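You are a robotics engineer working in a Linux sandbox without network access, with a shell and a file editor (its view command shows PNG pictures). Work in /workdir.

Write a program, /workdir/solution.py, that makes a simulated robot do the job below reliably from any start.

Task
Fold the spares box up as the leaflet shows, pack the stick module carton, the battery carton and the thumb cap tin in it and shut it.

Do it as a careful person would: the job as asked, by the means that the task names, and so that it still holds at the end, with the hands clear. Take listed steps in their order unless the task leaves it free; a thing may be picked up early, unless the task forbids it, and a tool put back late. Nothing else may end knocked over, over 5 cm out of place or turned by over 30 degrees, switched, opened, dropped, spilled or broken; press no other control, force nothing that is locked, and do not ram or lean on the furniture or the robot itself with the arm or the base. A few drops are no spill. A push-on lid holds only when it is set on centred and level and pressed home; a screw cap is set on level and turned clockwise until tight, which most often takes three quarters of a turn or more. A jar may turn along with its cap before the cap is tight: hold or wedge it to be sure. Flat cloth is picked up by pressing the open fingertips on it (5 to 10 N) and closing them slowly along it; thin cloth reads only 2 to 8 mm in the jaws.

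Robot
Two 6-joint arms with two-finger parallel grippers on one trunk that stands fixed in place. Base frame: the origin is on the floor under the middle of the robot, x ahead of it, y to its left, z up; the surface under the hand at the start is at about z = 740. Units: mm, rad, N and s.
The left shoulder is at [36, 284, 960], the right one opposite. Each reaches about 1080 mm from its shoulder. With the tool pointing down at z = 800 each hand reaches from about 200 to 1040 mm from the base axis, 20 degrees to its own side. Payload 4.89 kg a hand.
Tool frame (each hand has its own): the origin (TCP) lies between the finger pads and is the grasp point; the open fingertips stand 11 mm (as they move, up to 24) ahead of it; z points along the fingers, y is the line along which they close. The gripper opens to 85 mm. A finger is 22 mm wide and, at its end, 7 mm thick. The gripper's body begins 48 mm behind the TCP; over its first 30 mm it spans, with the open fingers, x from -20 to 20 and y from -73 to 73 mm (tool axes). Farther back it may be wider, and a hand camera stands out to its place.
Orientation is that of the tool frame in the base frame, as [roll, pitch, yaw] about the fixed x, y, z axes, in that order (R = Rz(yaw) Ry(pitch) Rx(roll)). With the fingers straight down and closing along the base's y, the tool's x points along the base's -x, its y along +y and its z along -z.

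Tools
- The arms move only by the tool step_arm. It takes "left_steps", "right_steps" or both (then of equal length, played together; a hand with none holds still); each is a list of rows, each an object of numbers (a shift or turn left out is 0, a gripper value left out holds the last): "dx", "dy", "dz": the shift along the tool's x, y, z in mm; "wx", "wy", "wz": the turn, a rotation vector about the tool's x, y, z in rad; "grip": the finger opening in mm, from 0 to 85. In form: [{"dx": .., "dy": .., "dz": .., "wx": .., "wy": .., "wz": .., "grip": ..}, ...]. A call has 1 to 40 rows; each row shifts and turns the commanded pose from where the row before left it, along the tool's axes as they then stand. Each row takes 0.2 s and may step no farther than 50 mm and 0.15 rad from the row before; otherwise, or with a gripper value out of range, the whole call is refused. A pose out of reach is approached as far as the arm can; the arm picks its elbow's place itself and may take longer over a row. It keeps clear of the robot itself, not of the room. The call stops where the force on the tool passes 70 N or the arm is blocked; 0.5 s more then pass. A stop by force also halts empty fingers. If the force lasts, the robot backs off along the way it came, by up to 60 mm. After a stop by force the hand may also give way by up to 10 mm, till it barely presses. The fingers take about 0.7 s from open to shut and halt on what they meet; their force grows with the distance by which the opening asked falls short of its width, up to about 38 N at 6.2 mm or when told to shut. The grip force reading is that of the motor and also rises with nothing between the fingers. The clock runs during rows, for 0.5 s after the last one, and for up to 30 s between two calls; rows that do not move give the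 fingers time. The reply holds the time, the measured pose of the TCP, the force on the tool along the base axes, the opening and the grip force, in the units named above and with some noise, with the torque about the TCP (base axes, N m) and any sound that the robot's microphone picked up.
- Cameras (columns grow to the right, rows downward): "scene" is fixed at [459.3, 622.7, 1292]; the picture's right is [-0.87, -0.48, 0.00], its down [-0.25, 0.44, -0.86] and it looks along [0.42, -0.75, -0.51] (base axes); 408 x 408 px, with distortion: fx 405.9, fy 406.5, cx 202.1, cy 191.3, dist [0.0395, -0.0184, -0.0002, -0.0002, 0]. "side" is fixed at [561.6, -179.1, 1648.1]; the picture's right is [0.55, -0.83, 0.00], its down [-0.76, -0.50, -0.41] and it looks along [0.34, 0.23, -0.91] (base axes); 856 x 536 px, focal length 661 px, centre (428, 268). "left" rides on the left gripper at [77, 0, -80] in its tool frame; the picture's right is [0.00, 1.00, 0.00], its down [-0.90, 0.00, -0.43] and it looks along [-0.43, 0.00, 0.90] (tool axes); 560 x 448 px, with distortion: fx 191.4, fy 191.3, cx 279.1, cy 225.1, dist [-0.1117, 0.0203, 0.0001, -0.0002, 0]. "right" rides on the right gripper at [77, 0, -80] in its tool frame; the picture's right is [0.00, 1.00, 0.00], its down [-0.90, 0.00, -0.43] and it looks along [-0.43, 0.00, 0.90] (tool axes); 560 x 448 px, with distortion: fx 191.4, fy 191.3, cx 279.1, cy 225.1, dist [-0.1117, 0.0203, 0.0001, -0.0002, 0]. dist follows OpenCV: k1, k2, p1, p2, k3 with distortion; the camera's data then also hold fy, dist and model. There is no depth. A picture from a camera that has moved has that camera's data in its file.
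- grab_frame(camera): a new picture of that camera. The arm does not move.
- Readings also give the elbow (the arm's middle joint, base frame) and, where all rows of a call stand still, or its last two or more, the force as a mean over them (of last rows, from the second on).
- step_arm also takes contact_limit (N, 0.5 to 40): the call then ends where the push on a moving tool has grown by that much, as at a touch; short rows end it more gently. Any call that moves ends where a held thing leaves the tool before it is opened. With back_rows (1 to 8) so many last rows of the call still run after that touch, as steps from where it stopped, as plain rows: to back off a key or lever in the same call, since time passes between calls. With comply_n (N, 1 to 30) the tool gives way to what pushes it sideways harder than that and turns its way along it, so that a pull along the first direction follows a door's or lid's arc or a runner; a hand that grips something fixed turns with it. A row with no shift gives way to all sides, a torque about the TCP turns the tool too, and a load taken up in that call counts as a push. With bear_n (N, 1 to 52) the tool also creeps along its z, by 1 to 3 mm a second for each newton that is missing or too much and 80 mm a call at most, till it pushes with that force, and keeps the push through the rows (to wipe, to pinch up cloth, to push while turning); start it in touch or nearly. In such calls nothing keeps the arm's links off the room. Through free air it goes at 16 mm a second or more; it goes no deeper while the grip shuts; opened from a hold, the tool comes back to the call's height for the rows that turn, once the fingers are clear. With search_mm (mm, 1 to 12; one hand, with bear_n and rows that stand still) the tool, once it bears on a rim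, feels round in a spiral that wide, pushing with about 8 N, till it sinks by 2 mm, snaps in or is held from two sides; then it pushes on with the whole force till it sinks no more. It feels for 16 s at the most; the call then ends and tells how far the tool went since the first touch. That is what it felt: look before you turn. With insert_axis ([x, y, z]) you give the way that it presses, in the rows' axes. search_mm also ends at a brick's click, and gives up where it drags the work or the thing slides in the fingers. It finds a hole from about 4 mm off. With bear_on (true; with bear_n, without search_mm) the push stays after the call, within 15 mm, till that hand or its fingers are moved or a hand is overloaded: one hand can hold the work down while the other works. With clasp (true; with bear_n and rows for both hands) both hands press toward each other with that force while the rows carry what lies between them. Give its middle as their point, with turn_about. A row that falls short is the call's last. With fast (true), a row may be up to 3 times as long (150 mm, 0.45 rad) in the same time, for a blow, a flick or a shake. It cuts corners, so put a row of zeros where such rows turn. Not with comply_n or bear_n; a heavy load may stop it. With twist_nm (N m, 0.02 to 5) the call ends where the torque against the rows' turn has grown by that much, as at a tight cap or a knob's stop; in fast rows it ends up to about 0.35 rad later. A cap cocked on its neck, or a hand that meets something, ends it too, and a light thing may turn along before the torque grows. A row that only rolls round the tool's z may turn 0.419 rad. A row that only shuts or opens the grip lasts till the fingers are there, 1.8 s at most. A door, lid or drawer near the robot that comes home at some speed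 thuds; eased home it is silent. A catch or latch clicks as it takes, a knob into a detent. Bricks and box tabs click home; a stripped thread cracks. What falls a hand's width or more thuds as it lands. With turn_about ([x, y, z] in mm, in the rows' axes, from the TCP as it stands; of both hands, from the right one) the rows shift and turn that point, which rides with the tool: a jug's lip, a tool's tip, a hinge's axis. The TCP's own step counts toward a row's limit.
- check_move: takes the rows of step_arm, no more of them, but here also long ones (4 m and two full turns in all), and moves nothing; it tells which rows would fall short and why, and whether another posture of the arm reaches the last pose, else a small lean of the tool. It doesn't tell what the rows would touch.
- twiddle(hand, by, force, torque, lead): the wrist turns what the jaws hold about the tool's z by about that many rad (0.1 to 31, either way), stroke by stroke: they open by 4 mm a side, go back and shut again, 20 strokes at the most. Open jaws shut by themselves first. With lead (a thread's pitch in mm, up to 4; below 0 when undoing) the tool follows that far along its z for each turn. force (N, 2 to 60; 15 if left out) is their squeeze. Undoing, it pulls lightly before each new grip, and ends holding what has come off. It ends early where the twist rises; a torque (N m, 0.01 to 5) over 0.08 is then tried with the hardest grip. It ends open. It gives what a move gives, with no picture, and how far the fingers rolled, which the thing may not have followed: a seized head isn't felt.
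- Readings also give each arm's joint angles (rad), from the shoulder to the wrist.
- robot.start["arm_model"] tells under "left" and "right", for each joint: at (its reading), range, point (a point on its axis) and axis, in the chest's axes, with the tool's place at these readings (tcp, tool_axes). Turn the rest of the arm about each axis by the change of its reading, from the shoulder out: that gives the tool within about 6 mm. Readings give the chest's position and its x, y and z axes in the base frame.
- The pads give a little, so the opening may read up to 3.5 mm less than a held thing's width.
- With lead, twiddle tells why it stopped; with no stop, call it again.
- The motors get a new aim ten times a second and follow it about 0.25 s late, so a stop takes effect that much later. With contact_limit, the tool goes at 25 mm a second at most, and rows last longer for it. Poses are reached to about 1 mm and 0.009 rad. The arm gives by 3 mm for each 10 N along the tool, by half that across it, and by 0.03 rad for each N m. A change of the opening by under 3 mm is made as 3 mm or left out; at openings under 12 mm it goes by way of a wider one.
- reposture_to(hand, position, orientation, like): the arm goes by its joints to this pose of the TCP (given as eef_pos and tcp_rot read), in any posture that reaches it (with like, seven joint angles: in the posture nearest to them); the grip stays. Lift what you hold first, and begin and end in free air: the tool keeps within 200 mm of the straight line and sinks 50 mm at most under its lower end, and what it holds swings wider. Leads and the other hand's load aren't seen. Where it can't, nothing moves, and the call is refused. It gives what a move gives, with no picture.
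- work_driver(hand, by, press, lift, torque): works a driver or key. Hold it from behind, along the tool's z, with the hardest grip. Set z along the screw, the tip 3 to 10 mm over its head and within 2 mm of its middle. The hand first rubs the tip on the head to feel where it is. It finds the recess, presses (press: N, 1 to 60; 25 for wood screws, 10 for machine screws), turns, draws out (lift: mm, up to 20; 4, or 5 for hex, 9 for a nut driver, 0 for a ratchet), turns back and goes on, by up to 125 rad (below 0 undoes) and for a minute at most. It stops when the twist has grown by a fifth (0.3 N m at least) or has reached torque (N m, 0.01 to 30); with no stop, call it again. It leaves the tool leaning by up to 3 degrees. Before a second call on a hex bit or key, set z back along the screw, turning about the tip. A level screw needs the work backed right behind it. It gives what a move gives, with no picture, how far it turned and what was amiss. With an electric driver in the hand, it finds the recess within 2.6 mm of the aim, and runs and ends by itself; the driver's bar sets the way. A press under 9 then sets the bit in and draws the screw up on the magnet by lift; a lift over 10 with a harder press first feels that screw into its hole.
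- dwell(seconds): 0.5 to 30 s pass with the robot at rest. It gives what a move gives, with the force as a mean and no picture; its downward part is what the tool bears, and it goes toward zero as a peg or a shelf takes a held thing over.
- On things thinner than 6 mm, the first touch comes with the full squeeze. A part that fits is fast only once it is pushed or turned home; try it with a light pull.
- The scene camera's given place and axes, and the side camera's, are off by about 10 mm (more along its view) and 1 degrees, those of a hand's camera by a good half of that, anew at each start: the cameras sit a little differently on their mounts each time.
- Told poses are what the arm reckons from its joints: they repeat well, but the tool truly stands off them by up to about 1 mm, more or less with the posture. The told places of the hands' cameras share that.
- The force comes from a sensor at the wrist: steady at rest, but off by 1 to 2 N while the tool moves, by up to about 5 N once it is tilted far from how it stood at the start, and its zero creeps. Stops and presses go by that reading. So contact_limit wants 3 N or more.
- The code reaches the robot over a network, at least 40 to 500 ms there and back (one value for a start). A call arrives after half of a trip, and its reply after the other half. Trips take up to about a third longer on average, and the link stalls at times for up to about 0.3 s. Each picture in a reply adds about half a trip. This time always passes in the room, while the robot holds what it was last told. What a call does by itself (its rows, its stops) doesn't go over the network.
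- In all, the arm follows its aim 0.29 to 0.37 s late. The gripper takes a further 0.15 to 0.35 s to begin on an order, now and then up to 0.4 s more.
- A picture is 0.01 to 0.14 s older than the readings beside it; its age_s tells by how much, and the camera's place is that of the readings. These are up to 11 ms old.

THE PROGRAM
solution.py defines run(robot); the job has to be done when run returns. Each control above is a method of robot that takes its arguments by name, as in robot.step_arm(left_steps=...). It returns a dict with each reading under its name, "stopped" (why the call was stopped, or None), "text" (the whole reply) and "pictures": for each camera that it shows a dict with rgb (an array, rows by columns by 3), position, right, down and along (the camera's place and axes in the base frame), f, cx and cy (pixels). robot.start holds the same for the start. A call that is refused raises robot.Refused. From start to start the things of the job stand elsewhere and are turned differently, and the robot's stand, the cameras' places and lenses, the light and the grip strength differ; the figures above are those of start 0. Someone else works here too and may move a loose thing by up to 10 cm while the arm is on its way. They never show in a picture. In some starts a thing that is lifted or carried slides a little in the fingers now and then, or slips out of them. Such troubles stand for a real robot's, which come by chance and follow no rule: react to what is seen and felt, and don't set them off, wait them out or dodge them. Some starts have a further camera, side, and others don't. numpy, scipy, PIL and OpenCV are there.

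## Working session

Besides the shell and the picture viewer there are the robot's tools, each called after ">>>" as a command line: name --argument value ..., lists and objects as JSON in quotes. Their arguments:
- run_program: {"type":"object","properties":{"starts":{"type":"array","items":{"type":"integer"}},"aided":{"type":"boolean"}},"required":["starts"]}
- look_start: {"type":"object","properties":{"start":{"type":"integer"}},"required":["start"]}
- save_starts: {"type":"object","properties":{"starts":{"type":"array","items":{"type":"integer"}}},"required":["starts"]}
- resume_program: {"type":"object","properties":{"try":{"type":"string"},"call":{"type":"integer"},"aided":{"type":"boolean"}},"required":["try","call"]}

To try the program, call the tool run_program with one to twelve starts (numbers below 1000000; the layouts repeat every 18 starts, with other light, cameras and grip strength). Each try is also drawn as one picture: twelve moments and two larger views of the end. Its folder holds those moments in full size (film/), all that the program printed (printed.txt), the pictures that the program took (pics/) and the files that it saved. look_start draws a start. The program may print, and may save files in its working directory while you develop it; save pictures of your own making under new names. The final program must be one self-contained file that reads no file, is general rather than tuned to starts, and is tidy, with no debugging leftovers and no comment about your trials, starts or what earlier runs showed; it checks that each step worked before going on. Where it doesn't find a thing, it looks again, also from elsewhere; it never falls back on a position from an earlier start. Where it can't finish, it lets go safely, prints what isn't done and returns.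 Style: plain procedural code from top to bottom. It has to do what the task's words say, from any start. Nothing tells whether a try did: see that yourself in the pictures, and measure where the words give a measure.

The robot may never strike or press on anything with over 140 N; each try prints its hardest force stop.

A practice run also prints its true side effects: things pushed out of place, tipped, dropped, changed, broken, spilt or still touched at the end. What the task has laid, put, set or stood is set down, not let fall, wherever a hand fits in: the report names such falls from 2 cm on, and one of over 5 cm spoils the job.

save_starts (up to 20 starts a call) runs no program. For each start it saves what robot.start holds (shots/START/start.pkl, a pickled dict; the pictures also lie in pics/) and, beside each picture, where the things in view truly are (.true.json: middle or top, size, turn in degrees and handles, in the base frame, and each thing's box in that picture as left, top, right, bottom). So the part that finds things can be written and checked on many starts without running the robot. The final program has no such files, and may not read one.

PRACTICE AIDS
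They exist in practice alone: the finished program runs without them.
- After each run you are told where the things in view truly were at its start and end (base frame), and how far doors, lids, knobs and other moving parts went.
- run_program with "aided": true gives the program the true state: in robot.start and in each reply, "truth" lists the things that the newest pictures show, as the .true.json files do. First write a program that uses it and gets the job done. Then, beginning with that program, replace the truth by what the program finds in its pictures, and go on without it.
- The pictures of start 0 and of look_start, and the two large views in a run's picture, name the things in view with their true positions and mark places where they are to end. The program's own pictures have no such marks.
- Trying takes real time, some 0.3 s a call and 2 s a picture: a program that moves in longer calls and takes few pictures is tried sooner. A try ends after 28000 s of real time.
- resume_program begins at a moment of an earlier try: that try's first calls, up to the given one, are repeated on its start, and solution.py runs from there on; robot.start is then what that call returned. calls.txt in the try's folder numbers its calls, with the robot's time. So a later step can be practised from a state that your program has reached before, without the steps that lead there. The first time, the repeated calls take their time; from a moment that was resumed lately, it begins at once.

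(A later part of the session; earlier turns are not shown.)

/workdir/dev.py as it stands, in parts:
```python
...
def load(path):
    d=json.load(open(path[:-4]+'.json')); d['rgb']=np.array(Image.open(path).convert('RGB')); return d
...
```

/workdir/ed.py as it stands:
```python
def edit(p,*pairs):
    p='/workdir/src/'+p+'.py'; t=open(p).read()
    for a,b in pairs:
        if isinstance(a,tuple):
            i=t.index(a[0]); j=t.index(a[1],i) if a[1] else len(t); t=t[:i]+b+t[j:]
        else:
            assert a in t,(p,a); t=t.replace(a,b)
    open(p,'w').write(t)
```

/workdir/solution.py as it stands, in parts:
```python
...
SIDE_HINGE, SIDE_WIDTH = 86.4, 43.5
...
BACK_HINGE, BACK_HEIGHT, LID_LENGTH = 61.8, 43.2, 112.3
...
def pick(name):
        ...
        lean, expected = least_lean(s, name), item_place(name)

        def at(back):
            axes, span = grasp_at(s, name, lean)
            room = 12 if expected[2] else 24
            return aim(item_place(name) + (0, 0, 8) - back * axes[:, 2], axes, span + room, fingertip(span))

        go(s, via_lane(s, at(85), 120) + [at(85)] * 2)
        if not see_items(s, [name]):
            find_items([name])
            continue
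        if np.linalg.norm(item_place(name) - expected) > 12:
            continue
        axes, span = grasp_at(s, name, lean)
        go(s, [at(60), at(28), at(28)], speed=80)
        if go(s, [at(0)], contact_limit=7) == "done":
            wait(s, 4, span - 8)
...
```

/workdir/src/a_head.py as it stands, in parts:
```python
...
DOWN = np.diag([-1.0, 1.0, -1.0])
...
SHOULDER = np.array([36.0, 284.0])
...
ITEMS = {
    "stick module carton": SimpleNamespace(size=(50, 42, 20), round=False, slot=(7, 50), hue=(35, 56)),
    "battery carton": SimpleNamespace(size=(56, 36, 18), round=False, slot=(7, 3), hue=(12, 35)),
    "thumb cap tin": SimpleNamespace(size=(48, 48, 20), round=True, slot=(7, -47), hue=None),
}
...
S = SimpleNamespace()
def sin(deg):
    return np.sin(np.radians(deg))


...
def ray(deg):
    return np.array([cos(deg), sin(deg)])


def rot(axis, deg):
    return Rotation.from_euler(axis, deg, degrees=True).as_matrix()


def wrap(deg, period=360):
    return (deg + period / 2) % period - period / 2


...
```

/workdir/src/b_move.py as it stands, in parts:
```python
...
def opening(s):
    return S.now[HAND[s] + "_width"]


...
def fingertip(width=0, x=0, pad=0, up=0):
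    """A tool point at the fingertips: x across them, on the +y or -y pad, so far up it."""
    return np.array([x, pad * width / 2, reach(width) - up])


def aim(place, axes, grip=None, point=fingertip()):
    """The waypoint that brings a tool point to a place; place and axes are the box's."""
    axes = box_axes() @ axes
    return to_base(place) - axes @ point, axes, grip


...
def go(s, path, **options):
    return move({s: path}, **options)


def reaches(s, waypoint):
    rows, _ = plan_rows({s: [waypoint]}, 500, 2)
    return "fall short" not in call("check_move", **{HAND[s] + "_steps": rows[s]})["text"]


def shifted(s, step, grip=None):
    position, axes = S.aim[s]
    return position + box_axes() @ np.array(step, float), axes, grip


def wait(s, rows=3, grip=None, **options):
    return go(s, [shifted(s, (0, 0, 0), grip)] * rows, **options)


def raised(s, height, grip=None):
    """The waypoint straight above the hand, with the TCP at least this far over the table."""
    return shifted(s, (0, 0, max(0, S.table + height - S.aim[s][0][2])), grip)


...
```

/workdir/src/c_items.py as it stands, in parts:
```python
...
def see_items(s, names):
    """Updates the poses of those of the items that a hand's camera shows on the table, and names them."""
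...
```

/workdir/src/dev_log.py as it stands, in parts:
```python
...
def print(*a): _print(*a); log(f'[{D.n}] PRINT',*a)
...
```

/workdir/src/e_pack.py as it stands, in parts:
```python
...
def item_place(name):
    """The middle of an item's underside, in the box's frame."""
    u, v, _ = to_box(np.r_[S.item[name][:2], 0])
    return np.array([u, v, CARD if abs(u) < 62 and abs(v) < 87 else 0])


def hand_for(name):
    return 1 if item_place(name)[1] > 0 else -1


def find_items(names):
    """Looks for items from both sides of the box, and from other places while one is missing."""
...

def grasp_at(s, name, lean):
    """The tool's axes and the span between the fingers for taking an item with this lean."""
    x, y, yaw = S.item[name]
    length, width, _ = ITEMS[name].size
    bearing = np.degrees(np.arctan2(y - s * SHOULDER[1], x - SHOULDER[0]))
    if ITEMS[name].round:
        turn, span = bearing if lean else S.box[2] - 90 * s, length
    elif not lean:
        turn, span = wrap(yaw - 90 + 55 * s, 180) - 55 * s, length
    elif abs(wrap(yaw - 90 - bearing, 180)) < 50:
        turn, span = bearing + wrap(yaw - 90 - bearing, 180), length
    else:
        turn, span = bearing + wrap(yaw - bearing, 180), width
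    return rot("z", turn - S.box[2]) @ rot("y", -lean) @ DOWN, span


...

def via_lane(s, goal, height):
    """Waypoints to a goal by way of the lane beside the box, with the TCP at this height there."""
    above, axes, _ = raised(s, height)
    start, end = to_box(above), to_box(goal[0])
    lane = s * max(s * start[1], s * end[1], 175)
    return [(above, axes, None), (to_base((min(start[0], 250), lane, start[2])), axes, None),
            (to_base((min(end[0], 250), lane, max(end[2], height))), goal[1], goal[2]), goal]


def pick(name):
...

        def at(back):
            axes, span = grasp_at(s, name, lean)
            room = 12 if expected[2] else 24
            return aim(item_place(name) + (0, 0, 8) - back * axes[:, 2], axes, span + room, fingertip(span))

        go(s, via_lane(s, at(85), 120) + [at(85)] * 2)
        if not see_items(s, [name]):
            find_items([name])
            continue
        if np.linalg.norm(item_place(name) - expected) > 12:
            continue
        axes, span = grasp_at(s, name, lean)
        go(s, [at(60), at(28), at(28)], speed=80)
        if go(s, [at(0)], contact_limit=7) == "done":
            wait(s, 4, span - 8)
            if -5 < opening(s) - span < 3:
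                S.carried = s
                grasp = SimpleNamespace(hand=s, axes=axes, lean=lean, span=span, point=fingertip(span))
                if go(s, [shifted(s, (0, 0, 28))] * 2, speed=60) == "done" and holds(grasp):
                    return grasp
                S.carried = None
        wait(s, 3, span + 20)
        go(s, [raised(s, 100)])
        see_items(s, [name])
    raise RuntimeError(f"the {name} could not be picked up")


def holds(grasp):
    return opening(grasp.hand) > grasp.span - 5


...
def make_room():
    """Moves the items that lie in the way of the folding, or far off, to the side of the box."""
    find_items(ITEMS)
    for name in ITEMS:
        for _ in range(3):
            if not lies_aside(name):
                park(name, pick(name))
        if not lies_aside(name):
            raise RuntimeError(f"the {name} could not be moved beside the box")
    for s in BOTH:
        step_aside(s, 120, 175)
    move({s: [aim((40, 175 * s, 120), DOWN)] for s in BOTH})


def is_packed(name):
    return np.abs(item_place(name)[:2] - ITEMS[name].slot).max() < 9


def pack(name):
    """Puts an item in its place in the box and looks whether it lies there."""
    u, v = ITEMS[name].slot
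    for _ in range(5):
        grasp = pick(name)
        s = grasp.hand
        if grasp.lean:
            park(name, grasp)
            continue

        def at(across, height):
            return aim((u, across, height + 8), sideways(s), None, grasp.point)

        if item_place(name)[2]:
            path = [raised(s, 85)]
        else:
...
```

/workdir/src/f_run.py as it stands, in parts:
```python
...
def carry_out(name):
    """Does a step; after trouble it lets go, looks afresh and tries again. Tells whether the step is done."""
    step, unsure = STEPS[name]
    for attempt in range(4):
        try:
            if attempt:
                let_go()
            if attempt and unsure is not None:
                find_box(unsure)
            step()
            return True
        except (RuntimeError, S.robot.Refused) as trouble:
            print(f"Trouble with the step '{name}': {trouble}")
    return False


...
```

```bash
cd /workdir; cat > /tmp/e1.py <<'EOF'
exec(open('/workdir/ed.py').read())
edit('f_run',
('except (RuntimeError, S.robot.Refused) as trouble:','except (RuntimeError, ValueError, S.robot.Refused) as trouble:'))
EOF
python3 /tmp/e1.py
cat > src/dev_x.py <<'EOF'
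import os
START=int(os.getcwd().split('start')[-1].split('/')[0]) if 'start' in os.getcwd() else None
D.stage=0; D.k=0; D.done=False
D.mode=None
_co2=carry_out
def carry_out(name):
    if D.mode is None:
        D.mode=int(round(D.T['spares box']['centre'][0]+D.T['spares box']['centre'][1])); log('MODE',D.mode,D.mode%3==0)
    D.stage+=1; D.k=0; D.done=False; return _co2(name)
_mb=measure_box
def measure_box(s,*u):
    D.k+=1
    if D.mode%3 and not D.done and D.stage>1 and D.k==(D.mode//3+D.stage)%3+1+(D.stage in(2,3,5))*(D.mode%3):
        D.done=True; raise RuntimeError('INJECTED')
    return _mb(s,*u)
_gr=get_ready
def get_ready():
    _gr()
    if D.mode%3==0 and not D.done:
        D.done=True; a=D.mode+137*D.stage; S.box=S.box+np.r_[ray(a)*(30+10*((D.mode+D.stage)%6)),0]; log('SHIFTED',S.box)
EOF
./mkd dev_x
```

```text
(no output)
```

>>> run_program --starts '[216,217,218,219,220,221]' --aided true

```text
start 216: the program ran to its end; ended at 498 s after 332 calls; force stops 0; side effects: none; picture: runs/069_start216/film.png
truly, at the start (base frame, mm): spares box middle [751.0, 23.0, 741.0], turned -108.0 degrees; stick module carton middle [963.0, 133.0, 750.0], turned -105.0 degrees; spares box inside top [753.0, 22.0, 743.0], turned -108.0 degrees; battery carton middle [943.0, 207.0, 749.0], turned -95.0 degrees; thumb cap tin middle [1022.0, -175.0, 750.0], turned -63.0 degrees; spares box right front ear middle [637.0, -55.0, 741.0], turned to -0.0 degrees (shut 90.0, open 0.0); spares box right side middle [718.0, -81.0, 741.0], turned to 0.0 degrees (shut 90.0, open 0.0); spares box left front ear middle [702.0, 151.0, 741.0], turned to -0.0 degrees (shut 90.0, open 0.0); blue lead middle [808.0, 414.0, 742.0]; spares box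 right back ear middle [797.0, -105.0, 741.0], turned to 0.0 degrees (shut 90.0, open 0.0); spares box left side middle [784.0, 126.0, 741.0], turned to 0.0 degrees (shut 90.0, open 0.0); spares box front wall middle [672.0, 48.0, 741.0], turned to -0.0 degrees (shut 90.0, open 0.0); spares box wall top middle [648.0, 55.0, 741.0], turned to -0.0 degrees (shut 90.0, open 0.0); spares box inner wall middle [624.0, 63.0, 741.0], turned to -0.0 degrees (shut 90.0, open 0.0); spares box right lid wing middle [878.0, -120.0, 741.0], turned to 0.0 degrees (shut 90.0, open 0.0); spares box back wall middle [830.0, -2.0, 741.0], turned to -0.0 degrees (shut 90.0, open 0.0)
truly, at the end (base frame, mm): spares box middle [638.0, 23.0, 741.0], turned -91.0 degrees; stick module carton middle [963.0, 123.0, 750.0], turned -97.0 degrees; spares box inside top [639.0, 23.0, 743.0], turned -91.0 degrees; battery carton middle [947.0, 179.0, 749.0], turned -98.0 degrees; thumb cap tin middle [1022.0, -175.0, 750.0], turned -63.0 degrees; blue video plug middle [917.0, 369.0, 746.0], turned -90.0 degrees; spares box left lid wing middle [803.0, 119.0, 742.0], turned to 0.0 degrees (shut 90.0, open 0.0); blue video plug middle [917.0, 461.0, 746.0], turned -90.0 degrees; blue lead middle [808.0, 414.0, 742.0]; spares box right lid wing middle [800.0, -77.0, 742.0], turned to 0.0 degrees (shut 90.0, open 0.0); spares box right back ear middle [718.0, -86.0, 742.0], turned to 0.5 degrees (shut 90.0, open 0.0); spares box lid flap middle [872.0, 20.0, 741.0], turned to -0.0 degrees (shut 90.0, open 0.0); spares box left back ear middle [722.0, 130.0, 742.0], turned to 1.3 degrees (shut 90.0, open 0.0); red barrel plug middle [917.0, 522.0, 746.0], turned -90.0 degrees; spares box right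 side middle [636.0, -85.0, 742.0], turned to 0.0 degrees (shut 90.0, open 0.0); spares box lid middle [799.0, 21.0, 742.0], turned to -0.0 degrees (shut 90.0, open 0.0)
truly, parts that move: spares box right front ear turns from 90 (shut) to 0 (open) degrees: -0 at the start, -0 to 0.8 on the way, 0.8 at the end; spares box right side turns from 90 (shut) to 0 (open) degrees: 0 at the start, 0 to 0 on the way, 0 at the end; spares box left front ear turns from 90 (shut) to 0 (open) degrees: -0 at the start, -0 to 0.6 on the way, 0.6 at the end; spares box right back ear turns from 90 (shut) to 0 (open) degrees: 0 at the start, 0 to 0.5 on the way, 0.5 at the end; spares box left side turns from 90 (shut) to 0 (open) degrees: 0 at the start, 0 to 0 on the way, 0 at the end; spares box front wall turns from 90 (shut) to 0 (open) degrees: -0 at the start, -0 to 0.1 on the way, 0.1 at the end; spares box wall top turns from 90 (shut) to 0 (open) degrees: -0 at the start, -0 to -0 on the way, -0 at the end; spares box inner wall turns from 90 (shut) to 0 (open) degrees: -0 at the start, -0 to -0 on the way, -0 at the end
Trouble with the step 'fold up the sides': the stick module carton could not be picked up
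Trouble with the step 'fold up the sides': the stick module carton could not be picked up
Trouble with the step 'fold up the sides': the stick module carton could not be picked up
Trouble with the step 'fold up the sides': the stick module carton could not be picked up
Not done: fold up the sides, fold in the ears, lock the front wall, fold the lid's wings, raise the back wall, pack the cartons and the tin, shut the lid

start 217: the program ran to its end; ended at 699 s after 298 calls; force stops 0; side effects: spares box on the floor; picture: runs/069_start217/film.png
truly, at the start (base frame, mm): spares box middle [764.0, -20.0, 741.0], turned -92.0 degrees; stick module carton middle [816.0, 216.0, 750.0], turned -77.0 degrees; spares box inside top [765.0, -20.0, 743.0], turned -92.0 degrees; battery carton middle [999.0, 230.0, 749.0], turned -58.0 degrees; thumb cap tin middle [888.0, -188.0, 750.0], turned -87.0 degrees; spares box left front ear middle [682.0, 91.0, 741.0], turned to -0.0 degrees (shut 90.0, open 0.0); spares box right front ear middle [675.0, -125.0, 741.0], turned to -0.0 degrees (shut 90.0, open 0.0); spares box right side middle [760.0, -128.0, 741.0], turned to 0.0 degrees (shut 90.0, open 0.0); spares box left side middle [767.0, 88.0, 741.0], turned to 0.0 degrees (shut 90.0, open 0.0); polishing cloth middle [883.0, -466.0, 762.0], its own corners [[820.0, -409.0, 746.0], [797.0, -496.0, 743.0], [939.0, -435.0, 745.0], [926.0, -403.0, 748.0]], 26% lying open; spares box right back ear middle [843.0, -130.0, 741.0], turned to 0.0 degrees (shut 90.0, open 0.0); spares box inner wall middle [631.0, -16.0, 741.0], turned to 0.0 degrees (shut 90.0, open 0.0); spares box wall top middle [655.0, -17.0, 741.0], turned to -0.0 degrees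 (shut 90.0, open 0.0); spares box front wall middle [680.0, -17.0, 741.0], turned to -0.0 degrees (shut 90.0, open 0.0); blue lead middle [808.0, 414.0, 742.0]; spares box left back ear middle [849.0, 85.0, 741.0], turned to 0.0 degrees (shut 90.0, open 0.0)
truly, at the end (base frame, mm): spares box middle [621.0, 64.0, 2.0], turned -118.0 degrees; stick module carton middle [816.0, 216.0, 750.0], turned -77.0 degrees; spares box inside top [623.0, 63.0, 3.0], turned -118.0 degrees; battery carton middle [743.0, 235.0, 749.0], turned -55.0 degrees; thumb cap tin middle [827.0, -174.0, 750.0], turned -86.0 degrees; blue lead middle [808.0, 414.0, 742.0]; polishing cloth middle [883.0, -466.0, 762.0], its own corners [[820.0, -409.0, 746.0], [797.0, -496.0, 743.0], [939.0, -435.0, 745.0], [926.0, -403.0, 748.0]], 26% lying open; blue video plug middle [917.0, 369.0, 746.0], turned -90.0 degrees
truly, parts that move: spares box left front ear turns from 90 (shut) to 0 (open) degrees: -0 at the start, -27.9 to 154.3 on the way, 89.2 at the end; spares box right front ear turns from 90 (shut) to 0 (open) degrees: -0 at the start, -27.9 to 153.6 on the way, 88.7 at the end; spares box right side turns from 90 (shut) to 0 (open) degrees: 0 at the start, 0 to 146.1 on the way, 79.3 at the end; spares box left side turns from 90 (shut) to 0 (open) degrees: 0 at the start, -0.1 to 146.6 on the way, 80.7 at the end; spares box right back ear turns from 90 (shut) to 0 (open) degrees: 0 at the start, -27.8 to 150.9 on the way, 87.5 at the end; spares box inner wall turns from 90 (shut) to 0 (open) degrees: 0 at the start, 0 to 0 on the way, -0 at the end; spares box wall top turns from 90 (shut) to 0 (open) degrees: -0 at the start, -0 to -0 on the way, -0 at the end; spares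 box front wall turns from 90 (shut) to 0 (open) degrees: -0 at the start, -1.8 to 0.1 on the way, -1.3 at the end
Trouble with the step 'fold up the sides': the box has been moved
Trouble with the step 'fold in the ears': the box has been moved
Trouble with the step 'lock the front wall': the box is not to be seen as it was expected
Trouble with the step 'lock the front wall': the box could not be found
Trouble with the step 'lock the front wall': the box could not be found
Trouble with the step 'lock the front wall': the box could not be found
Not done: lock the front wall, fold the lid's wings, raise the back wall, pack the cartons and the tin, shut the lid

start 218: the program ran to its end; ended at 1289 s after 577 calls; force stops 0; side effects: none; picture: runs/069_start218/film.png
truly, at the start (base frame, mm): spares box middle [746.0, 30.0, 741.0], turned -118.0 degrees; stick module carton middle [922.0, 202.0, 750.0], turned -79.0 degrees; spares box inside top [748.0, 29.0, 743.0], turned -118.0 degrees; battery carton middle [1002.0, 161.0, 749.0], turned -62.0 degrees; thumb cap tin middle [1005.0, -153.0, 750.0], turned -72.0 degrees; spares box right side middle [696.0, -66.0, 741.0], turned to 0.0 degrees (shut 90.0, open 0.0); spares box right back ear middle [769.0, -104.0, 741.0], turned to 0.0 degrees (shut 90.0, open 0.0); spares box right front ear middle [620.0, -26.0, 741.0], turned to -0.0 degrees (shut 90.0, open 0.0); spares box right lid wing middle [846.0, -133.0, 741.0], turned to 0.0 degrees (shut 90.0, open 0.0); spares box left front ear middle [721.0, 165.0, 741.0], turned to -0.0 degrees (shut 90.0, open 0.0); spares box inner wall middle [629.0, 91.0, 741.0], turned to -0.0 degrees (shut 90.0, open 0.0); spares box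 wall top middle [650.0, 80.0, 741.0], turned to -0.0 degrees (shut 90.0, open 0.0); spares box front wall middle [672.0, 68.0, 741.0], turned to -0.0 degrees (shut 90.0, open 0.0); spares box back wall middle [820.0, -9.0, 741.0], turned to -0.0 degrees (shut 90.0, open 0.0); blue lead middle [808.0, 414.0, 742.0]; spares box left side middle [796.0, 125.0, 741.0], turned to 0.0 degrees (shut 90.0, open 0.0)
truly, at the end (base frame, mm): spares box middle [714.0, 14.0, 741.0], turned 0.0 degrees; stick module carton middle [666.0, 22.0, 753.0], turned -90.0 degrees; spares box inside top [714.0, 16.0, 743.0], turned 0.0 degrees; battery carton middle [711.0, 21.0, 752.0], turned -90.0 degrees; thumb cap tin middle [760.0, 23.0, 753.0], turned 18.0 degrees; spares box wall top middle [714.0, -45.0, 784.0], turned to 93.2 degrees (shut 90.0, open 0.0); spares box front wall middle [714.0, -48.0, 763.0], turned to 89.3 degrees (shut 90.0, open 0.0); spares box back wall middle [713.0, 77.0, 763.0], turned to 87.0 degrees (shut 90.0, open 0.0); spares box lid flap middle [714.0, -36.0, 768.0], turned to 86.6 degrees (shut 90.0, open 0.0); spares box inner wall middle [714.0, -41.0, 763.0], turned to 85.9 degrees (shut 90.0, open 0.0); spares box right front ear middle [773.0, -44.0, 763.0], turned to 89.5 degrees (shut 90.0, open 0.0); spares box right back ear middle [776.0, 73.0, 763.0], turned to 89.3 degrees (shut 90.0, open 0.0); spares box left front ear middle [654.0, -45.0, 763.0], turned to 89.5 degrees (shut 90.0, open 0.0); spares box left back ear middle [651.0, 72.0, 763.0], turned to 89.3 degrees (shut 90.0, open 0.0); spares box lid middle [714.0, 21.0, 785.0], turned to 92.7 degrees (shut 90.0, open 0.0); blue lead middle [808.0, 414.0, 742.0]
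truly, parts that move: spares box right side turns from 90 (shut) to 0 (open) degrees: 0 at the start, -0.1 to 145.7 on the way, 89.9 at the end; spares box right back ear turns from 90 (shut) to 0 (open) degrees: 0 at the start, -26.6 to 150.8 on the way, 89.3 at the end; spares box right front ear turns from 90 (shut) to 0 (open) degrees: -0 at the start, -26.6 to 153.8 on the way, 89.5 at the end; spares box right lid wing turns from 90 (shut) to 0 (open) degrees: 0 at the start, 0 to 159.7 on the way, 91.3 at the end; spares box left front ear turns from 90 (shut) to 0 (open) degrees: -0 at the start, -27.1 to 154.4 on the way, 89.5 at the end; spares box inner wall turns from 90 (shut) to 0 (open) degrees: -0 at the start, -0 to 108.9 on the way, 85.9 at the end; spares box wall top turns from 90 (shut) to 0 (open) degrees: -0 at the start, -0 to 97.7 on the way, 93.2 at the end; spares box front wall turns from 90 (shut) to 0 (open) degrees: -0 at the start, -1.8 to 91.4 on the way, 89.3 at the end
Trouble with the step 'fold up the sides': INJECTED
Trouble with the step 'fold in the ears': INJECTED
Trouble with the step 'lock the front wall': INJECTED
Trouble with the step 'fold the lid's wings': INJECTED
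Trouble with the step 'raise the back wall': INJECTED
Trouble with the step 'pack the cartons and the tin': INJECTED
Trouble with the step 'shut the lid': INJECTED
The box is folded, packed and shut.

start 219: the program ran to its end; ended at 1121 s after 528 calls; force stops 0; side effects: none; picture: runs/069_start219/film.png
truly, at the start (base frame, mm): spares box middle [789.0, 7.0, 741.0], turned -98.0 degrees; stick module carton middle [833.0, 188.0, 750.0], turned -65.0 degrees; spares box inside top [791.0, 7.0, 743.0], turned -98.0 degrees; battery carton middle [960.0, 176.0, 749.0], turned -92.0 degrees; thumb cap tin middle [866.0, -169.0, 750.0], turned -83.0 degrees; spares box right front ear middle [691.0, -89.0, 741.0], turned to -0.0 degrees (shut 90.0, open 0.0); spares box right side middle [775.0, -100.0, 741.0], turned to 0.0 degrees (shut 90.0, open 0.0); spares box inner wall middle [658.0, 25.0, 741.0], turned to 0.0 degrees (shut 90.0, open 0.0); spares box wall top middle [682.0, 21.0, 741.0], turned to -0.0 degrees (shut 90.0, open 0.0); spares box front wall middle [707.0, 18.0, 741.0], turned to -0.0 degrees (shut 90.0, open 0.0); spares box left front ear middle [719.0, 125.0, 741.0], turned to -0.0 degrees (shut 90.0, open 0.0); spares box right back ear middle [857.0, -111.0, 741.0], turned to 0.0 degrees (shut 90.0, open 0.0)
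truly, at the end (base frame, mm): spares box middle [711.0, 14.0, 741.0], turned 0.0 degrees; stick module carton middle [663.0, 20.0, 753.0], turned -90.0 degrees; spares box inside top [711.0, 16.0, 743.0], turned 0.0 degrees; battery carton middle [708.0, 22.0, 752.0], turned -90.0 degrees; thumb cap tin middle [760.0, 22.0, 753.0], turned 8.0 degrees; spares box wall top middle [712.0, -45.0, 784.0], turned to 92.7 degrees (shut 90.0, open 0.0); spares box front wall middle [712.0, -48.0, 763.0], turned to 89.3 degrees (shut 90.0, open 0.0); spares box inner wall middle [712.0, -41.0, 763.0], turned to 86.4 degrees (shut 90.0, open 0.0); spares box lid flap middle [712.0, -36.0, 767.0], turned to 86.2 degrees (shut 90.0, open 0.0); spares box right front ear middle [771.0, -44.0, 763.0], turned to 89.5 degrees (shut 90.0, open 0.0); spares box left front ear middle [652.0, -45.0, 763.0], turned to 89.5 degrees (shut 90.0, open 0.0); spares box back wall middle [711.0, 77.0, 763.0], turned to 87.0 degrees (shut 90.0, open 0.0); spares box right back ear middle [773.0, 73.0, 763.0], turned to 89.3 degrees (shut 90.0, open 0.0); spares box left back ear middle [649.0, 72.0, 763.0], turned to 89.3 degrees (shut 90.0, open 0.0); spares box lid middle [711.0, 21.0, 784.0], turned to 93.1 degrees (shut 90.0, open 0.0); spares box right lid wing middle [793.0, 19.0, 768.0], turned to 90.9 degrees (shut 90.0, open 0.0)
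truly, parts that move: spares box right front ear turns from 90 (shut) to 0 (open) degrees: -0 at the start, -27.3 to 154.3 on the way, 89.5 at the end; spares box right side turns from 90 (shut) to 0 (open) degrees: 0 at the start, -0.1 to 145.9 on the way, 89.8 at the end; spares box inner wall turns from 90 (shut) to 0 (open) degrees: 0 at the start, 0 to 112.9 on the way, 86.4 at the end; spares box wall top turns from 90 (shut) to 0 (open) degrees: -0 at the start, -0 to 94.4 on the way, 92.7 at the end; spares box front wall turns from 90 (shut) to 0 (open) degrees: -0 at the start, -1.8 to 90.8 on the way, 89.3 at the end; spares box left front ear turns from 90 (shut) to 0 (open) degrees: -0 at the start, -27.9 to 153.7 on the way, 89.5 at the end; spares box right back ear turns from 90 (shut) to 0 (open) degrees: 0 at the start, -27.2 to 152.4 on the way, 89.3 at the end; spares box left side turns from 90 (shut) to 0 (open) degrees: 0 at the start, 0 to 146.2 on the way, 89.4 at the end
Trouble with the step 'fold up the sides': INJECTED
Trouble with the step 'fold in the ears': INJECTED
Trouble with the step 'lock the front wall': INJECTED
Trouble with the step 'fold the lid's wings': INJECTED
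Trouble with the step 'raise the back wall': INJECTED
Trouble with the step 'pack the cartons and the tin': INJECTED
Trouble with the step 'shut the lid': INJECTED
The box is folded, packed and shut.

start 220: the program ran to its end; ended at 1172 s after 532 calls; force stops 0; side effects: none; picture: runs/069_start220/film.png
truly, at the start (base frame, mm): spares box middle [757.0, 10.0, 741.0], turned -80.0 degrees; stick module carton middle [860.0, 244.0, 750.0], turned -80.0 degrees; spares box inside top [759.0, 10.0, 743.0], turned -80.0 degrees; battery carton middle [961.0, 197.0, 749.0], turned -101.0 degrees; thumb cap tin middle [841.0, -173.0, 750.0], turned -78.0 degrees; blue lead middle [808.0, 415.0, 742.0]; blue video plug middle [916.0, 369.0, 746.0], turned -90.0 degrees; blue video plug middle [916.0, 461.0, 746.0], turned -90.0 degrees; red barrel plug middle [917.0, 523.0, 746.0], turned -90.0 degrees; spares box left side middle [738.0, 116.0, 741.0], turned to 0.0 degrees (shut 90.0, open 0.0); spares box left front ear middle [654.0, 101.0, 741.0], turned to -0.0 degrees (shut 90.0, open 0.0); spares box left back ear middle [819.0, 131.0, 741.0], turned to 0.0 degrees (shut 90.0, open 0.0); spares box right front ear middle [692.0, -112.0, 741.0], turned to -0.0 degrees (shut 90.0, open 0.0); spares box inner wall middle [627.0, -14.0, 741.0], turned to -0.0 degrees (shut 90.0, open 0.0); spares box wall top middle [651.0, -10.0, 741.0], turned to -0.0 degrees (shut 90.0, open 0.0); spares box front wall middle [675.0, -5.0, 741.0], turned to -0.0 degrees (shut 90.0, open 0.0)
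truly, at the end (base frame, mm): spares box middle [710.0, 14.0, 741.0], turned 0.0 degrees; stick module carton middle [660.0, 22.0, 753.0], turned -90.0 degrees; spares box inside top [710.0, 16.0, 743.0], turned 0.0 degrees; battery carton middle [707.0, 21.0, 752.0], turned -91.0 degrees; thumb cap tin middle [756.0, 20.0, 753.0], turned 11.0 degrees; spares box wall top middle [710.0, -44.0, 785.0], turned to 90.0 degrees (shut 90.0, open 0.0); spares box back wall middle [710.0, 77.0, 763.0], turned to 87.0 degrees (shut 90.0, open 0.0); spares box front wall middle [710.0, -47.0, 763.0], turned to 89.3 degrees (shut 90.0, open 0.0); spares box lid flap middle [710.0, -36.0, 767.0], turned to 86.4 degrees (shut 90.0, open 0.0); spares box inner wall middle [710.0, -40.0, 763.0], turned to 89.1 degrees (shut 90.0, open 0.0); spares box right front ear middle [769.0, -44.0, 763.0], turned to 89.5 degrees (shut 90.0, open 0.0); spares box right back ear middle [772.0, 73.0, 763.0], turned to 89.3 degrees (shut 90.0, open 0.0); spares box left front ear middle [650.0, -44.0, 763.0], turned to 89.5 degrees (shut 90.0, open 0.0); spares box left back ear middle [647.0, 73.0, 763.0], turned to 89.3 degrees (shut 90.0, open 0.0); spares box lid middle [710.0, 22.0, 784.0], turned to 93.0 degrees (shut 90.0, open 0.0); blue lead middle [808.0, 415.0, 742.0]
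truly, parts that move: spares box left side turns from 90 (shut) to 0 (open) degrees: 0 at the start, 0 to 146.4 on the way, 89.1 at the end; spares box left front ear turns from 90 (shut) to 0 (open) degrees: -0 at the start, -27.9 to 153.2 on the way, 89.5 at the end; spares box left back ear turns from 90 (shut) to 0 (open) degrees: 0 at the start, -27.9 to 150.9 on the way, 89.3 at the end; spares box right front ear turns from 90 (shut) to 0 (open) degrees: -0 at the start, -28.7 to 153.7 on the way, 89.5 at the end; spares box inner wall turns from 90 (shut) to 0 (open) degrees: -0 at the start, -0 to 114.1 on the way, 89.1 at the end; spares box wall top turns from 90 (shut) to 0 (open) degrees: -0 at the start, -0 to 91.1 on the way, 90 at the end; spares box front wall turns from 90 (shut) to 0 (open) degrees: -0 at the start, -1.8 to 90.7 on the way, 89.3 at the end; spares box right side turns from 90 (shut) to 0 (open) degrees: 0 at the start, 0 to 146.8 on the way, 89.6 at the end
Trouble with the step 'fold up the sides': INJECTED
Trouble with the step 'fold in the ears': INJECTED
Trouble with the step 'lock the front wall': INJECTED
Trouble with the step 'fold the lid's wings': INJECTED
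Trouble with the step 'raise the back wall': INJECTED
Trouble with the step 'pack the cartons and the tin': INJECTED
Trouble with the step 'shut the lid': INJECTED
The box is folded, packed and shut.

start 221: the program ran to its end; ended at 1175 s after 559 calls; force stops 0; side effects: none; picture: runs/069_start221/film.png
truly, at the start (base frame, mm): spares box middle [783.0, 36.0, 741.0], turned -120.0 degrees; stick module carton middle [868.0, 209.0, 750.0], turned -69.0 degrees; spares box inside top [785.0, 35.0, 743.0], turned -120.0 degrees; battery carton middle [941.0, 177.0, 749.0], turned -69.0 degrees; thumb cap tin middle [930.0, -170.0, 750.0], turned -90.0 degrees; spares box right back ear middle [802.0, -99.0, 741.0], turned to 0.0 degrees (shut 90.0, open 0.0); spares box right side middle [730.0, -58.0, 741.0], turned to 0.0 degrees (shut 90.0, open 0.0); spares box right lid wing middle [877.0, -131.0, 741.0], turned to 0.0 degrees (shut 90.0, open 0.0); polishing cloth middle [883.0, -466.0, 762.0], its own corners [[820.0, -409.0, 746.0], [797.0, -496.0, 743.0], [939.0, -435.0, 745.0], [926.0, -403.0, 748.0]], 26% lying open; spares box right front ear middle [656.0, -16.0, 741.0], turned to -0.0 degrees (shut 90.0, open 0.0); spares box inner wall middle [668.0, 101.0, 741.0], turned to 0.0 degrees (shut 90.0, open 0.0); spares box wall top middle [689.0, 89.0, 741.0], turned to -0.0 degrees (shut 90.0, open 0.0); spares box left front ear middle [763.0, 172.0, 741.0], turned to -0.0 degrees (shut 90.0, open 0.0); spares box front wall middle [711.0, 77.0, 741.0], turned to -0.0 degrees (shut 90.0, open 0.0); spares box back wall middle [856.0, -6.0, 741.0], turned to -0.0 degrees (shut 90.0, open 0.0); spares box lid middle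 [923.0, -44.0, 741.0], turned to -0.0 degrees (shut 90.0, open 0.0)
truly, at the end (base frame, mm): spares box middle [712.0, 14.0, 741.0], turned 0.0 degrees; stick module carton middle [660.0, 22.0, 753.0], turned -91.0 degrees; spares box inside top [712.0, 16.0, 743.0], turned 0.0 degrees; battery carton middle [711.0, 21.0, 752.0], turned -91.0 degrees; thumb cap tin middle [758.0, 21.0, 753.0], turned 1.0 degrees; spares box wall top middle [712.0, -44.0, 784.0], turned to 94.3 degrees (shut 90.0, open 0.0); spares box front wall middle [712.0, -47.0, 763.0], turned to 89.3 degrees (shut 90.0, open 0.0); spares box lid flap middle [712.0, -36.0, 767.0], turned to 86.5 degrees (shut 90.0, open 0.0); spares box inner wall middle [712.0, -40.0, 763.0], turned to 84.8 degrees (shut 90.0, open 0.0); spares box left front ear middle [652.0, -44.0, 763.0], turned to 89.5 degrees (shut 90.0, open 0.0); spares box right front ear middle [771.0, -44.0, 763.0], turned to 89.5 degrees (shut 90.0, open 0.0); spares box back wall middle [712.0, 77.0, 763.0], turned to 87.0 degrees (shut 90.0, open 0.0); spares box left back ear middle [650.0, 73.0, 763.0], turned to 89.3 degrees (shut 90.0, open 0.0); spares box right back ear middle [775.0, 73.0, 763.0], turned to 89.3 degrees (shut 90.0, open 0.0); spares box lid middle [712.0, 22.0, 785.0], turned to 92.9 degrees (shut 90.0, open 0.0); spares box left lid wing middle [630.0, 19.0, 769.0], turned to 91.1 degrees (shut 90.0, open 0.0)
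truly, parts that move: spares box right back ear turns from 90 (shut) to 0 (open) degrees: 0 at the start, -26.5 to 151.2 on the way, 89.3 at the end; spares box right side turns from 90 (shut) to 0 (open) degrees: 0 at the start, -0.1 to 145.6 on the way, 89.7 at the end; spares box right lid wing turns from 90 (shut) to 0 (open) degrees: 0 at the start, 0 to 161.9 on the way, 92.2 at the end; spares box right front ear turns from 90 (shut) to 0 (open) degrees: -0 at the start, -26.6 to 151.9 on the way, 89.5 at the end; spares box inner wall turns from 90 (shut) to 0 (open) degrees: 0 at the start, 0 to 109.8 on the way, 84.8 at the end; spares box wall top turns from 90 (shut) to 0 (open) degrees: -0 at the start, -0 to 97.7 on the way, 94.3 at the end; spares box left front ear turns from 90 (shut) to 0 (open) degrees: -0 at the start, -27.9 to 156.3 on the way, 89.5 at the end; spares box front wall turns from 90 (shut) to 0 (open) degrees: -0 at the start, -1.8 to 91.4 on the way, 89.3 at the end
Trouble with the step 'fold up the sides': the box has been moved
Trouble with the step 'fold in the ears': the box has been moved
Trouble with the step 'lock the front wall': the box has been moved
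Trouble with the step 'fold the lid's wings': the box has been moved
Trouble with the step 'raise the back wall': the box has been moved
The box is folded, packed and shut.
```

```bash
cd /workdir; head -24 runs/069_start216/log.txt | cut -c1-170; python3 - <<'EOF'
import pickle,glob
for f in sorted(glob.glob('/workdir/runs/069_start216/look_*.pkl'))[9:19]:
    r=pickle.load(open(f,'rb')); print(r['n'],[(t['centre'][:2],t['yaw']) for k,t in r['T'].items() if 'carton' in k],r['tool'][1][0].round(),r['width'][1])
EOF
grep -n -A6 SHIFTED runs/069_start217/log.txt | tail -8 | cut -c1-220
```

```text
MODE 774 True
[18] calib True table=740.0 box=[750.5  22.6 -17.2] err=[-0.4  0.   0.3] c=[0.27, 0.27, 0.29, 0.29, 0.3, 0.3] m=[[0.2, 3.8, -4.6, 0.8, 0.4, -0.2], [0.9, 0.1, 8.3, 0.8, 0.
[24] calib True table=740.2 box=[750.5  22.6 -17.2] err=[-0.5 -0.   0.3] c=[0.27, 0.27, 0.29, 0.29, 0.3, 0.3] m=[[0.2, 3.9, -4.8, 0.8, 0.4, -0.2], [0.9, 0.2, 8.1, 0.8, 0.
[24] == find the blank True t=78 edges 598,293
[27] see-1 ok=True c=0.31 0.3s box=[750.7,22.8,-17.3] 
[32] see-1 ok=True c=0.31 0.3s box=[640.6,25.6,-4.6] 
[37] see-1 ok=True c=0.31 0.3s box=[636.9,23.3,-0.6] 
[41] items1 batt=[303,187,86] stic=[324,115,78] thum=-
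[42] items-1 thum=[385,-193,1]
[47] items1 stic=[324,114,76]
[52] items1 stic=[325,114,76]
[57] items1 stic=[325,114,77]
[62] items1 stic=[325,114,76]
[67] items1 stic=[325,114,76]
[72] items1 stic=[324,114,76]
[77] items1 stic=[325,114,76]
[82] items1 stic=[325,114,76]
[87] items1 stic=[324,114,76]
[92] items1 stic=[324,114,77]
[97] items1 stic=[325,114,76]
[102] items1 stic=[325,114,77]
[102] PRINT Trouble with the step 'fold up the sides': the stick module carton could not be picked up
[107] let_go[] t=199 box=[637.8,23.2,-1.0]/0 Lbe=1 |l [303,234,210] F[0,-1,0] w84.8 |r [143,-228,285] F[-1,0,0] w0.0
[110] see1 ok=True c=0.33 0.9s box=[637.9,22.9,-0.6] Ls=-0 Rs=0 Lfe=-0 Rfe=0 Lbe=0 Rbe=0
32 [([963.0, 133.0], -105.0), ([943.0, 207.0], -95.0)] [690. 153. 889.] 0.0
37 [([963.0, 133.0], -105.0), ([943.0, 207.0], -95.0)] [690. 153. 889.] 0.0
41 [([963.0, 133.0], -105.0), ([943.0, 207.0], -95.0)] [802. 192. 980.] 0.0
42 [([963.0, 133.0], -105.0), ([943.0, 207.0], -95.0)] [802. 192. 980.] 0.0
47 [([963.0, 133.0], -105.0), ([943.0, 207.0], -95.0)] [935. 141. 849.] 74.0
52 [([963.0, 133.0], -105.0), ([943.0, 206.0], -95.0)] [956. 136. 839.] 69.9
57 [([963.0, 133.0], -105.0), ([943.0, 206.0], -95.0)] [935. 140. 848.] 74.0
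62 [([963.0, 133.0], -105.0), ([943.0, 206.0], -95.0)] [955. 136. 840.] 70.5
67 [([963.0, 133.0], -105.0), ([943.0, 206.0], -95.0)] [935. 141. 849.] 74.5
72 [([963.0, 133.0], -105.0), ([943.0, 205.0], -95.0)] [955. 136. 839.] 70.5
--
51:SHIFTED [569.85216333 -19.72262846  -0.57963176]
52-[254] see-1 ok=False c=-0.26 2.4s box=[569.9,-19.7,-0.6]  ERR [-16.7,-37.7,1.9] !Lbe 88/62
53-[254] PRINT Trouble with the step 'lock the front wall': the box is not to be seen as it was expected
54-   [258] > heard: thud
55-[259] let_go[] t=580 box=[621.0,64.0,-28.0]/0  |l [-5,231,207] F[-1,0,1] w0.0 |r [56,-230,210] F[-1,0,1] w82.4
56-[262] see1 ok=False c=-0.25 3.1s box=[569.9,-19.7,-0.6] Ls=80 Rs=78 fw=-1 wt=0 iw=-0 ERR [-51.1,-83.7,27.4]
57-[262] see-1 ok=False c=-0.28 2.9s box=[569.9,-19.7,-0.6] Ls=80 Rs=78 fw=-1 wt=0 iw=-0 ERR [-51.1,-83.7,27.4]
```

```bash
cd /workdir; cat > /tmp/e1.py <<'EOF'
exec(open('/workdir/ed.py').read())
edit('e_pack',
(('def grasp_at(s, name, lean):','def via_lane'),'''def outline_of(pose, length, width, is_round=False):
    points = ray(np.arange(0, 360, 5)).T
    if not is_round:
        points /= np.abs(points).max(1, keepdims=True)
    return pose[:2] + points * (length / 2, width / 2) @ rot("z", pose[2])[:2, :2].T


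def space_beside(name, turn, span, lean):
    """The free space that the fingers have on either side of an item, with the tool turned so far."""
    things = [outline_of(S.item[other], *ITEMS[other].size[:2], ITEMS[other].round)
              for other in S.item if other != name] + [outline_of(S.box, 156, 206)]
    ahead, across = ((np.vstack(things) - S.item[name][:2]) @ rot("z", turn)[:2, :2]).T
    gaps = np.abs(across) - span / 2
    return gaps[(ahead > -16 - 25 * sin(lean)) & (ahead < 16) & (gaps > -3)].min(initial=23)


def grasp_for(s, name, lean):
    """The handiest way to take an item with this lean of the tool that leaves space for the fingers."""
    x, y, yaw = S.item[name]
    length, width, _ = ITEMS[name].size
    bearing = np.degrees(np.arctan2(y - s * SHOULDER[1], x - SHOULDER[0]))
    middle, limit = (bearing, 55) if lean else (-55 * s, 90)
    if ITEMS[name].round:
        ways = [((bearing if lean else S.box[2] - 90 * s) + s * more, length) for more in (0, 45, -45, 90)]
    else:
        ways = [(middle + wrap(turn - middle, 180), span) for turn, span in ((yaw - 90, length), (yaw, width))]
    turn, span = max((way for way in ways if abs(way[0] - middle) <= limit),
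                     key=lambda way: min(space_beside(name, *way, lean), 15))
    space = space_beside(name, turn, span, lean)
    return SimpleNamespace(hand=s, lean=lean, axes=rot("z", turn - S.box[2]) @ rot("y", -lean) @ DOWN,
                           span=span, point=fingertip(span), space=space,
                           room=np.clip(2 * space - 22, 9, 12 if item_place(name)[2] else 24))


def least_lean(s, name):
    """The smallest lean of the tool at which the arm reaches an item with something to spare."""
    for lean, spare in ((0, 20), (15, 15), (25, 8), (32, 3), (40, 0)):
        if reaches(s, aim(item_place(name) + (spare, 0, 8), grasp_for(s, name, lean).axes)):
            return lean
    raise RuntimeError(f"the {name} is out of reach")


'''),
(('''        def at(back):
            axes, span = grasp_at''','def holds'),'''        def at(back):
            place = item_place(name) + (0, 0, 8) - back * grasp.axes[:, 2]
            return aim(place, grasp.axes, grasp.span + grasp.room, grasp.point)

        grasp = grasp_for(s, name, lean)
        go(s, via_lane(s, at(85), 120) + [at(85)] * 2)
        if name not in see_items(s, [other for other in ITEMS if other == name or not is_packed(other)]):
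            find_items([name])
            continue
        if np.linalg.norm(item_place(name) - expected) > 12:
            continue
        grasp = grasp_for(s, name, lean)
        go(s, [at(85), at(60), at(28), at(28)], speed=80)
        if go(s, [at(0)], contact_limit=7) == "done":
            wait(s, 4, grasp.span - 8)
            if -5 < opening(s) - grasp.span < 3:
                S.carried = s
                if go(s, [shifted(s, (0, 0, 28))] * 2, speed=60) == "done" and holds(grasp):
                    return grasp
                S.carried = None
        wait(s, 3, grasp.span + grasp.room)
        go(s, [raised(s, 100)])
        find_items(ITEMS)
    raise RuntimeError(f"the {name} could not be picked up")


'''),
('''    for name in ITEMS:
        for _ in range(3):
            if not lies_aside''','''    for name in sorted(ITEMS, key=lambda item: -grasp_for(hand_for(item), item, 15).space):
        for _ in range(3):
            if not lies_aside'''),
('        if grasp.lean:\n','        if grasp.lean or grasp.span < ITEMS[name].size[0]:\n'))
EOF
python3 /tmp/e1.py; sed -n '/^def pick/,/^def holds/p' src/e_pack.py
```

```text
def pick(name):
    """Takes an item, looking at it again just before; returns the grasp."""
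    for _ in range(6):
        s = hand_for(name)
        step_aside(-s, 110, 230)
        lean, expected = least_lean(s, name), item_place(name)

        def at(back):
            place = item_place(name) + (0, 0, 8) - back * grasp.axes[:, 2]
            return aim(place, grasp.axes, grasp.span + grasp.room, grasp.point)

        grasp = grasp_for(s, name, lean)
        go(s, via_lane(s, at(85), 120) + [at(85)] * 2)
        if name not in see_items(s, [other for other in ITEMS if other == name or not is_packed(other)]):
            find_items([name])
            continue
        if np.linalg.norm(item_place(name) - expected) > 12:
            continue
        grasp = grasp_for(s, name, lean)
        go(s, [at(85), at(60), at(28), at(28)], speed=80)
        if go(s, [at(0)], contact_limit=7) == "done":
            wait(s, 4, grasp.span - 8)
            if -5 < opening(s) - grasp.span < 3:
                S.carried = s
                if go(s, [shifted(s, (0, 0, 28))] * 2, speed=60) == "done" and holds(grasp):
                    return grasp
                S.carried = None
        wait(s, 3, grasp.span + grasp.room)
        go(s, [raised(s, 100)])
        find_items(ITEMS)
    raise RuntimeError(f"the {name} could not be picked up")


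def holds(grasp):
```

```bash
cd /workdir; cat > /tmp/e1.py <<'EOF'
exec(open('/workdir/ed.py').read())
edit('e_pack',
(('def space_beside','def grasp_for'),'''def space_beside(name, turn, span, lean):
    """The free space for the fingers beside an item, with the tool turned so far; they are thicker higher up."""
    def space_to(outline):
        ahead, across = ((outline - S.item[name][:2]) @ rot("z", turn)[:2, :2]).T
        gaps = np.abs(across) - span / 2
        return gaps[(ahead > -16 - 25 * sin(lean)) & (ahead < 16) & (gaps > -3)].min(initial=99)

    others = [outline_of(S.item[other], *ITEMS[other].size[:2], ITEMS[other].round)
              for other in S.item if other != name]
    walls = outline_of(S.box, 2 * BACK_HINGE, 2 * SIDE_HINGE)
    return min([23, space_to(walls) - 10] + [space_to(outline) for outline in others])


'''),
('''                           span=span, point=fingertip(span), space=space,
                           room=np.clip(2 * space - 22, 9, 12 if item_place(name)[2] else 24))''',
'''                           span=span, point=fingertip(span), space=space, room=max(2 * space - 22, 9))'''),
('        if name not in see_items(s, [other for other in ITEMS if other == name or not is_packed(other)]):','        if not see_items(s, [name]):'),
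('''        go(s, [raised(s, 100)])
        find_items(ITEMS)''','''        go(s, [raised(s, 100)])
        find_items([other for other in ITEMS if other == name or not is_packed(other)])'''))
EOF
python3 /tmp/e1.py; ./mk a_head b_move c_vision c_items d_fold e_pack f_run; cat > /tmp/t.py <<'EOF'
exec(open('/workdir/solution.py').read())
S.table=740.;S.box=np.array([637.,23,-0.6])
A,B,C=ITEMS
def show(items):
    S.item={k:np.array(v,float) for k,v in zip(ITEMS,items)}
    for n in ITEMS:
        print(n[:4],[(l,round(float(np.degrees(np.arctan2(g.axes[0,1]*-1,g.axes[1,1])))),g.span,round(float(g.space)),round(float(g.room))) for l in (0,15,32) for g in [grasp_for(hand_for(n),n,l)]])
    print()
show([(963,133,75),(943,207,85),(1022,-175,0)])
show([(837,213,90),(837,273,90),(780,213,0)])
show([(644,73,0),(644,26,0),(644,-24,0)])
show([(644,140,90),(644,-110,0),(744,-190,0)])
EOF
python3 /tmp/t.py
```

```text
stic [(0, -14, 50, 17, 12), (15, -14, 50, 16, 10), (32, -14, 50, 15, 9)]
batt [(0, -4, 56, 16, 9), (15, -4, 56, 16, 9), (32, -4, 56, 16, 9)]
thum [(0, 90, 48, 23, 24), (15, 7, 48, 23, 24), (32, 7, 48, 23, 24)]

stic [(0, -89, 42, 12, 9), (15, 1, 50, 7, 9), (32, 1, 50, 7, 9)]
batt [(0, -89, 36, 23, 24), (15, 1, 56, 7, 9), (32, 1, 56, 7, 9)]
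thum [(0, 0, 48, 23, 24), (15, -5, 48, 23, 24), (32, -5, 48, 23, 24)]

stic [(0, -89, 50, 20, 18), (15, 1, 42, 5, 9), (32, 1, 42, 5, 9)]
batt [(0, -89, 56, 17, 11), (15, 1, 36, 8, 9), (32, 1, 36, 8, 9)]
thum [(0, 90, 48, 20, 19), (15, 69, 48, 22, 21), (32, 69, 48, 0, 9)]

stic [(0, -89, 42, 23, 24), (15, 1, 50, -5, 9), (32, 1, 50, -5, 9)]
batt [(0, 91, 56, 23, 24), (15, 1, 36, 18, 15), (32, 1, 36, 18, 15)]
thum [(0, 90, 48, 23, 24), (15, 8, 48, 23, 24), (32, 8, 48, 23, 24)]
```

```bash
cd /workdir; ./mkd
```

```text
(no output)
```

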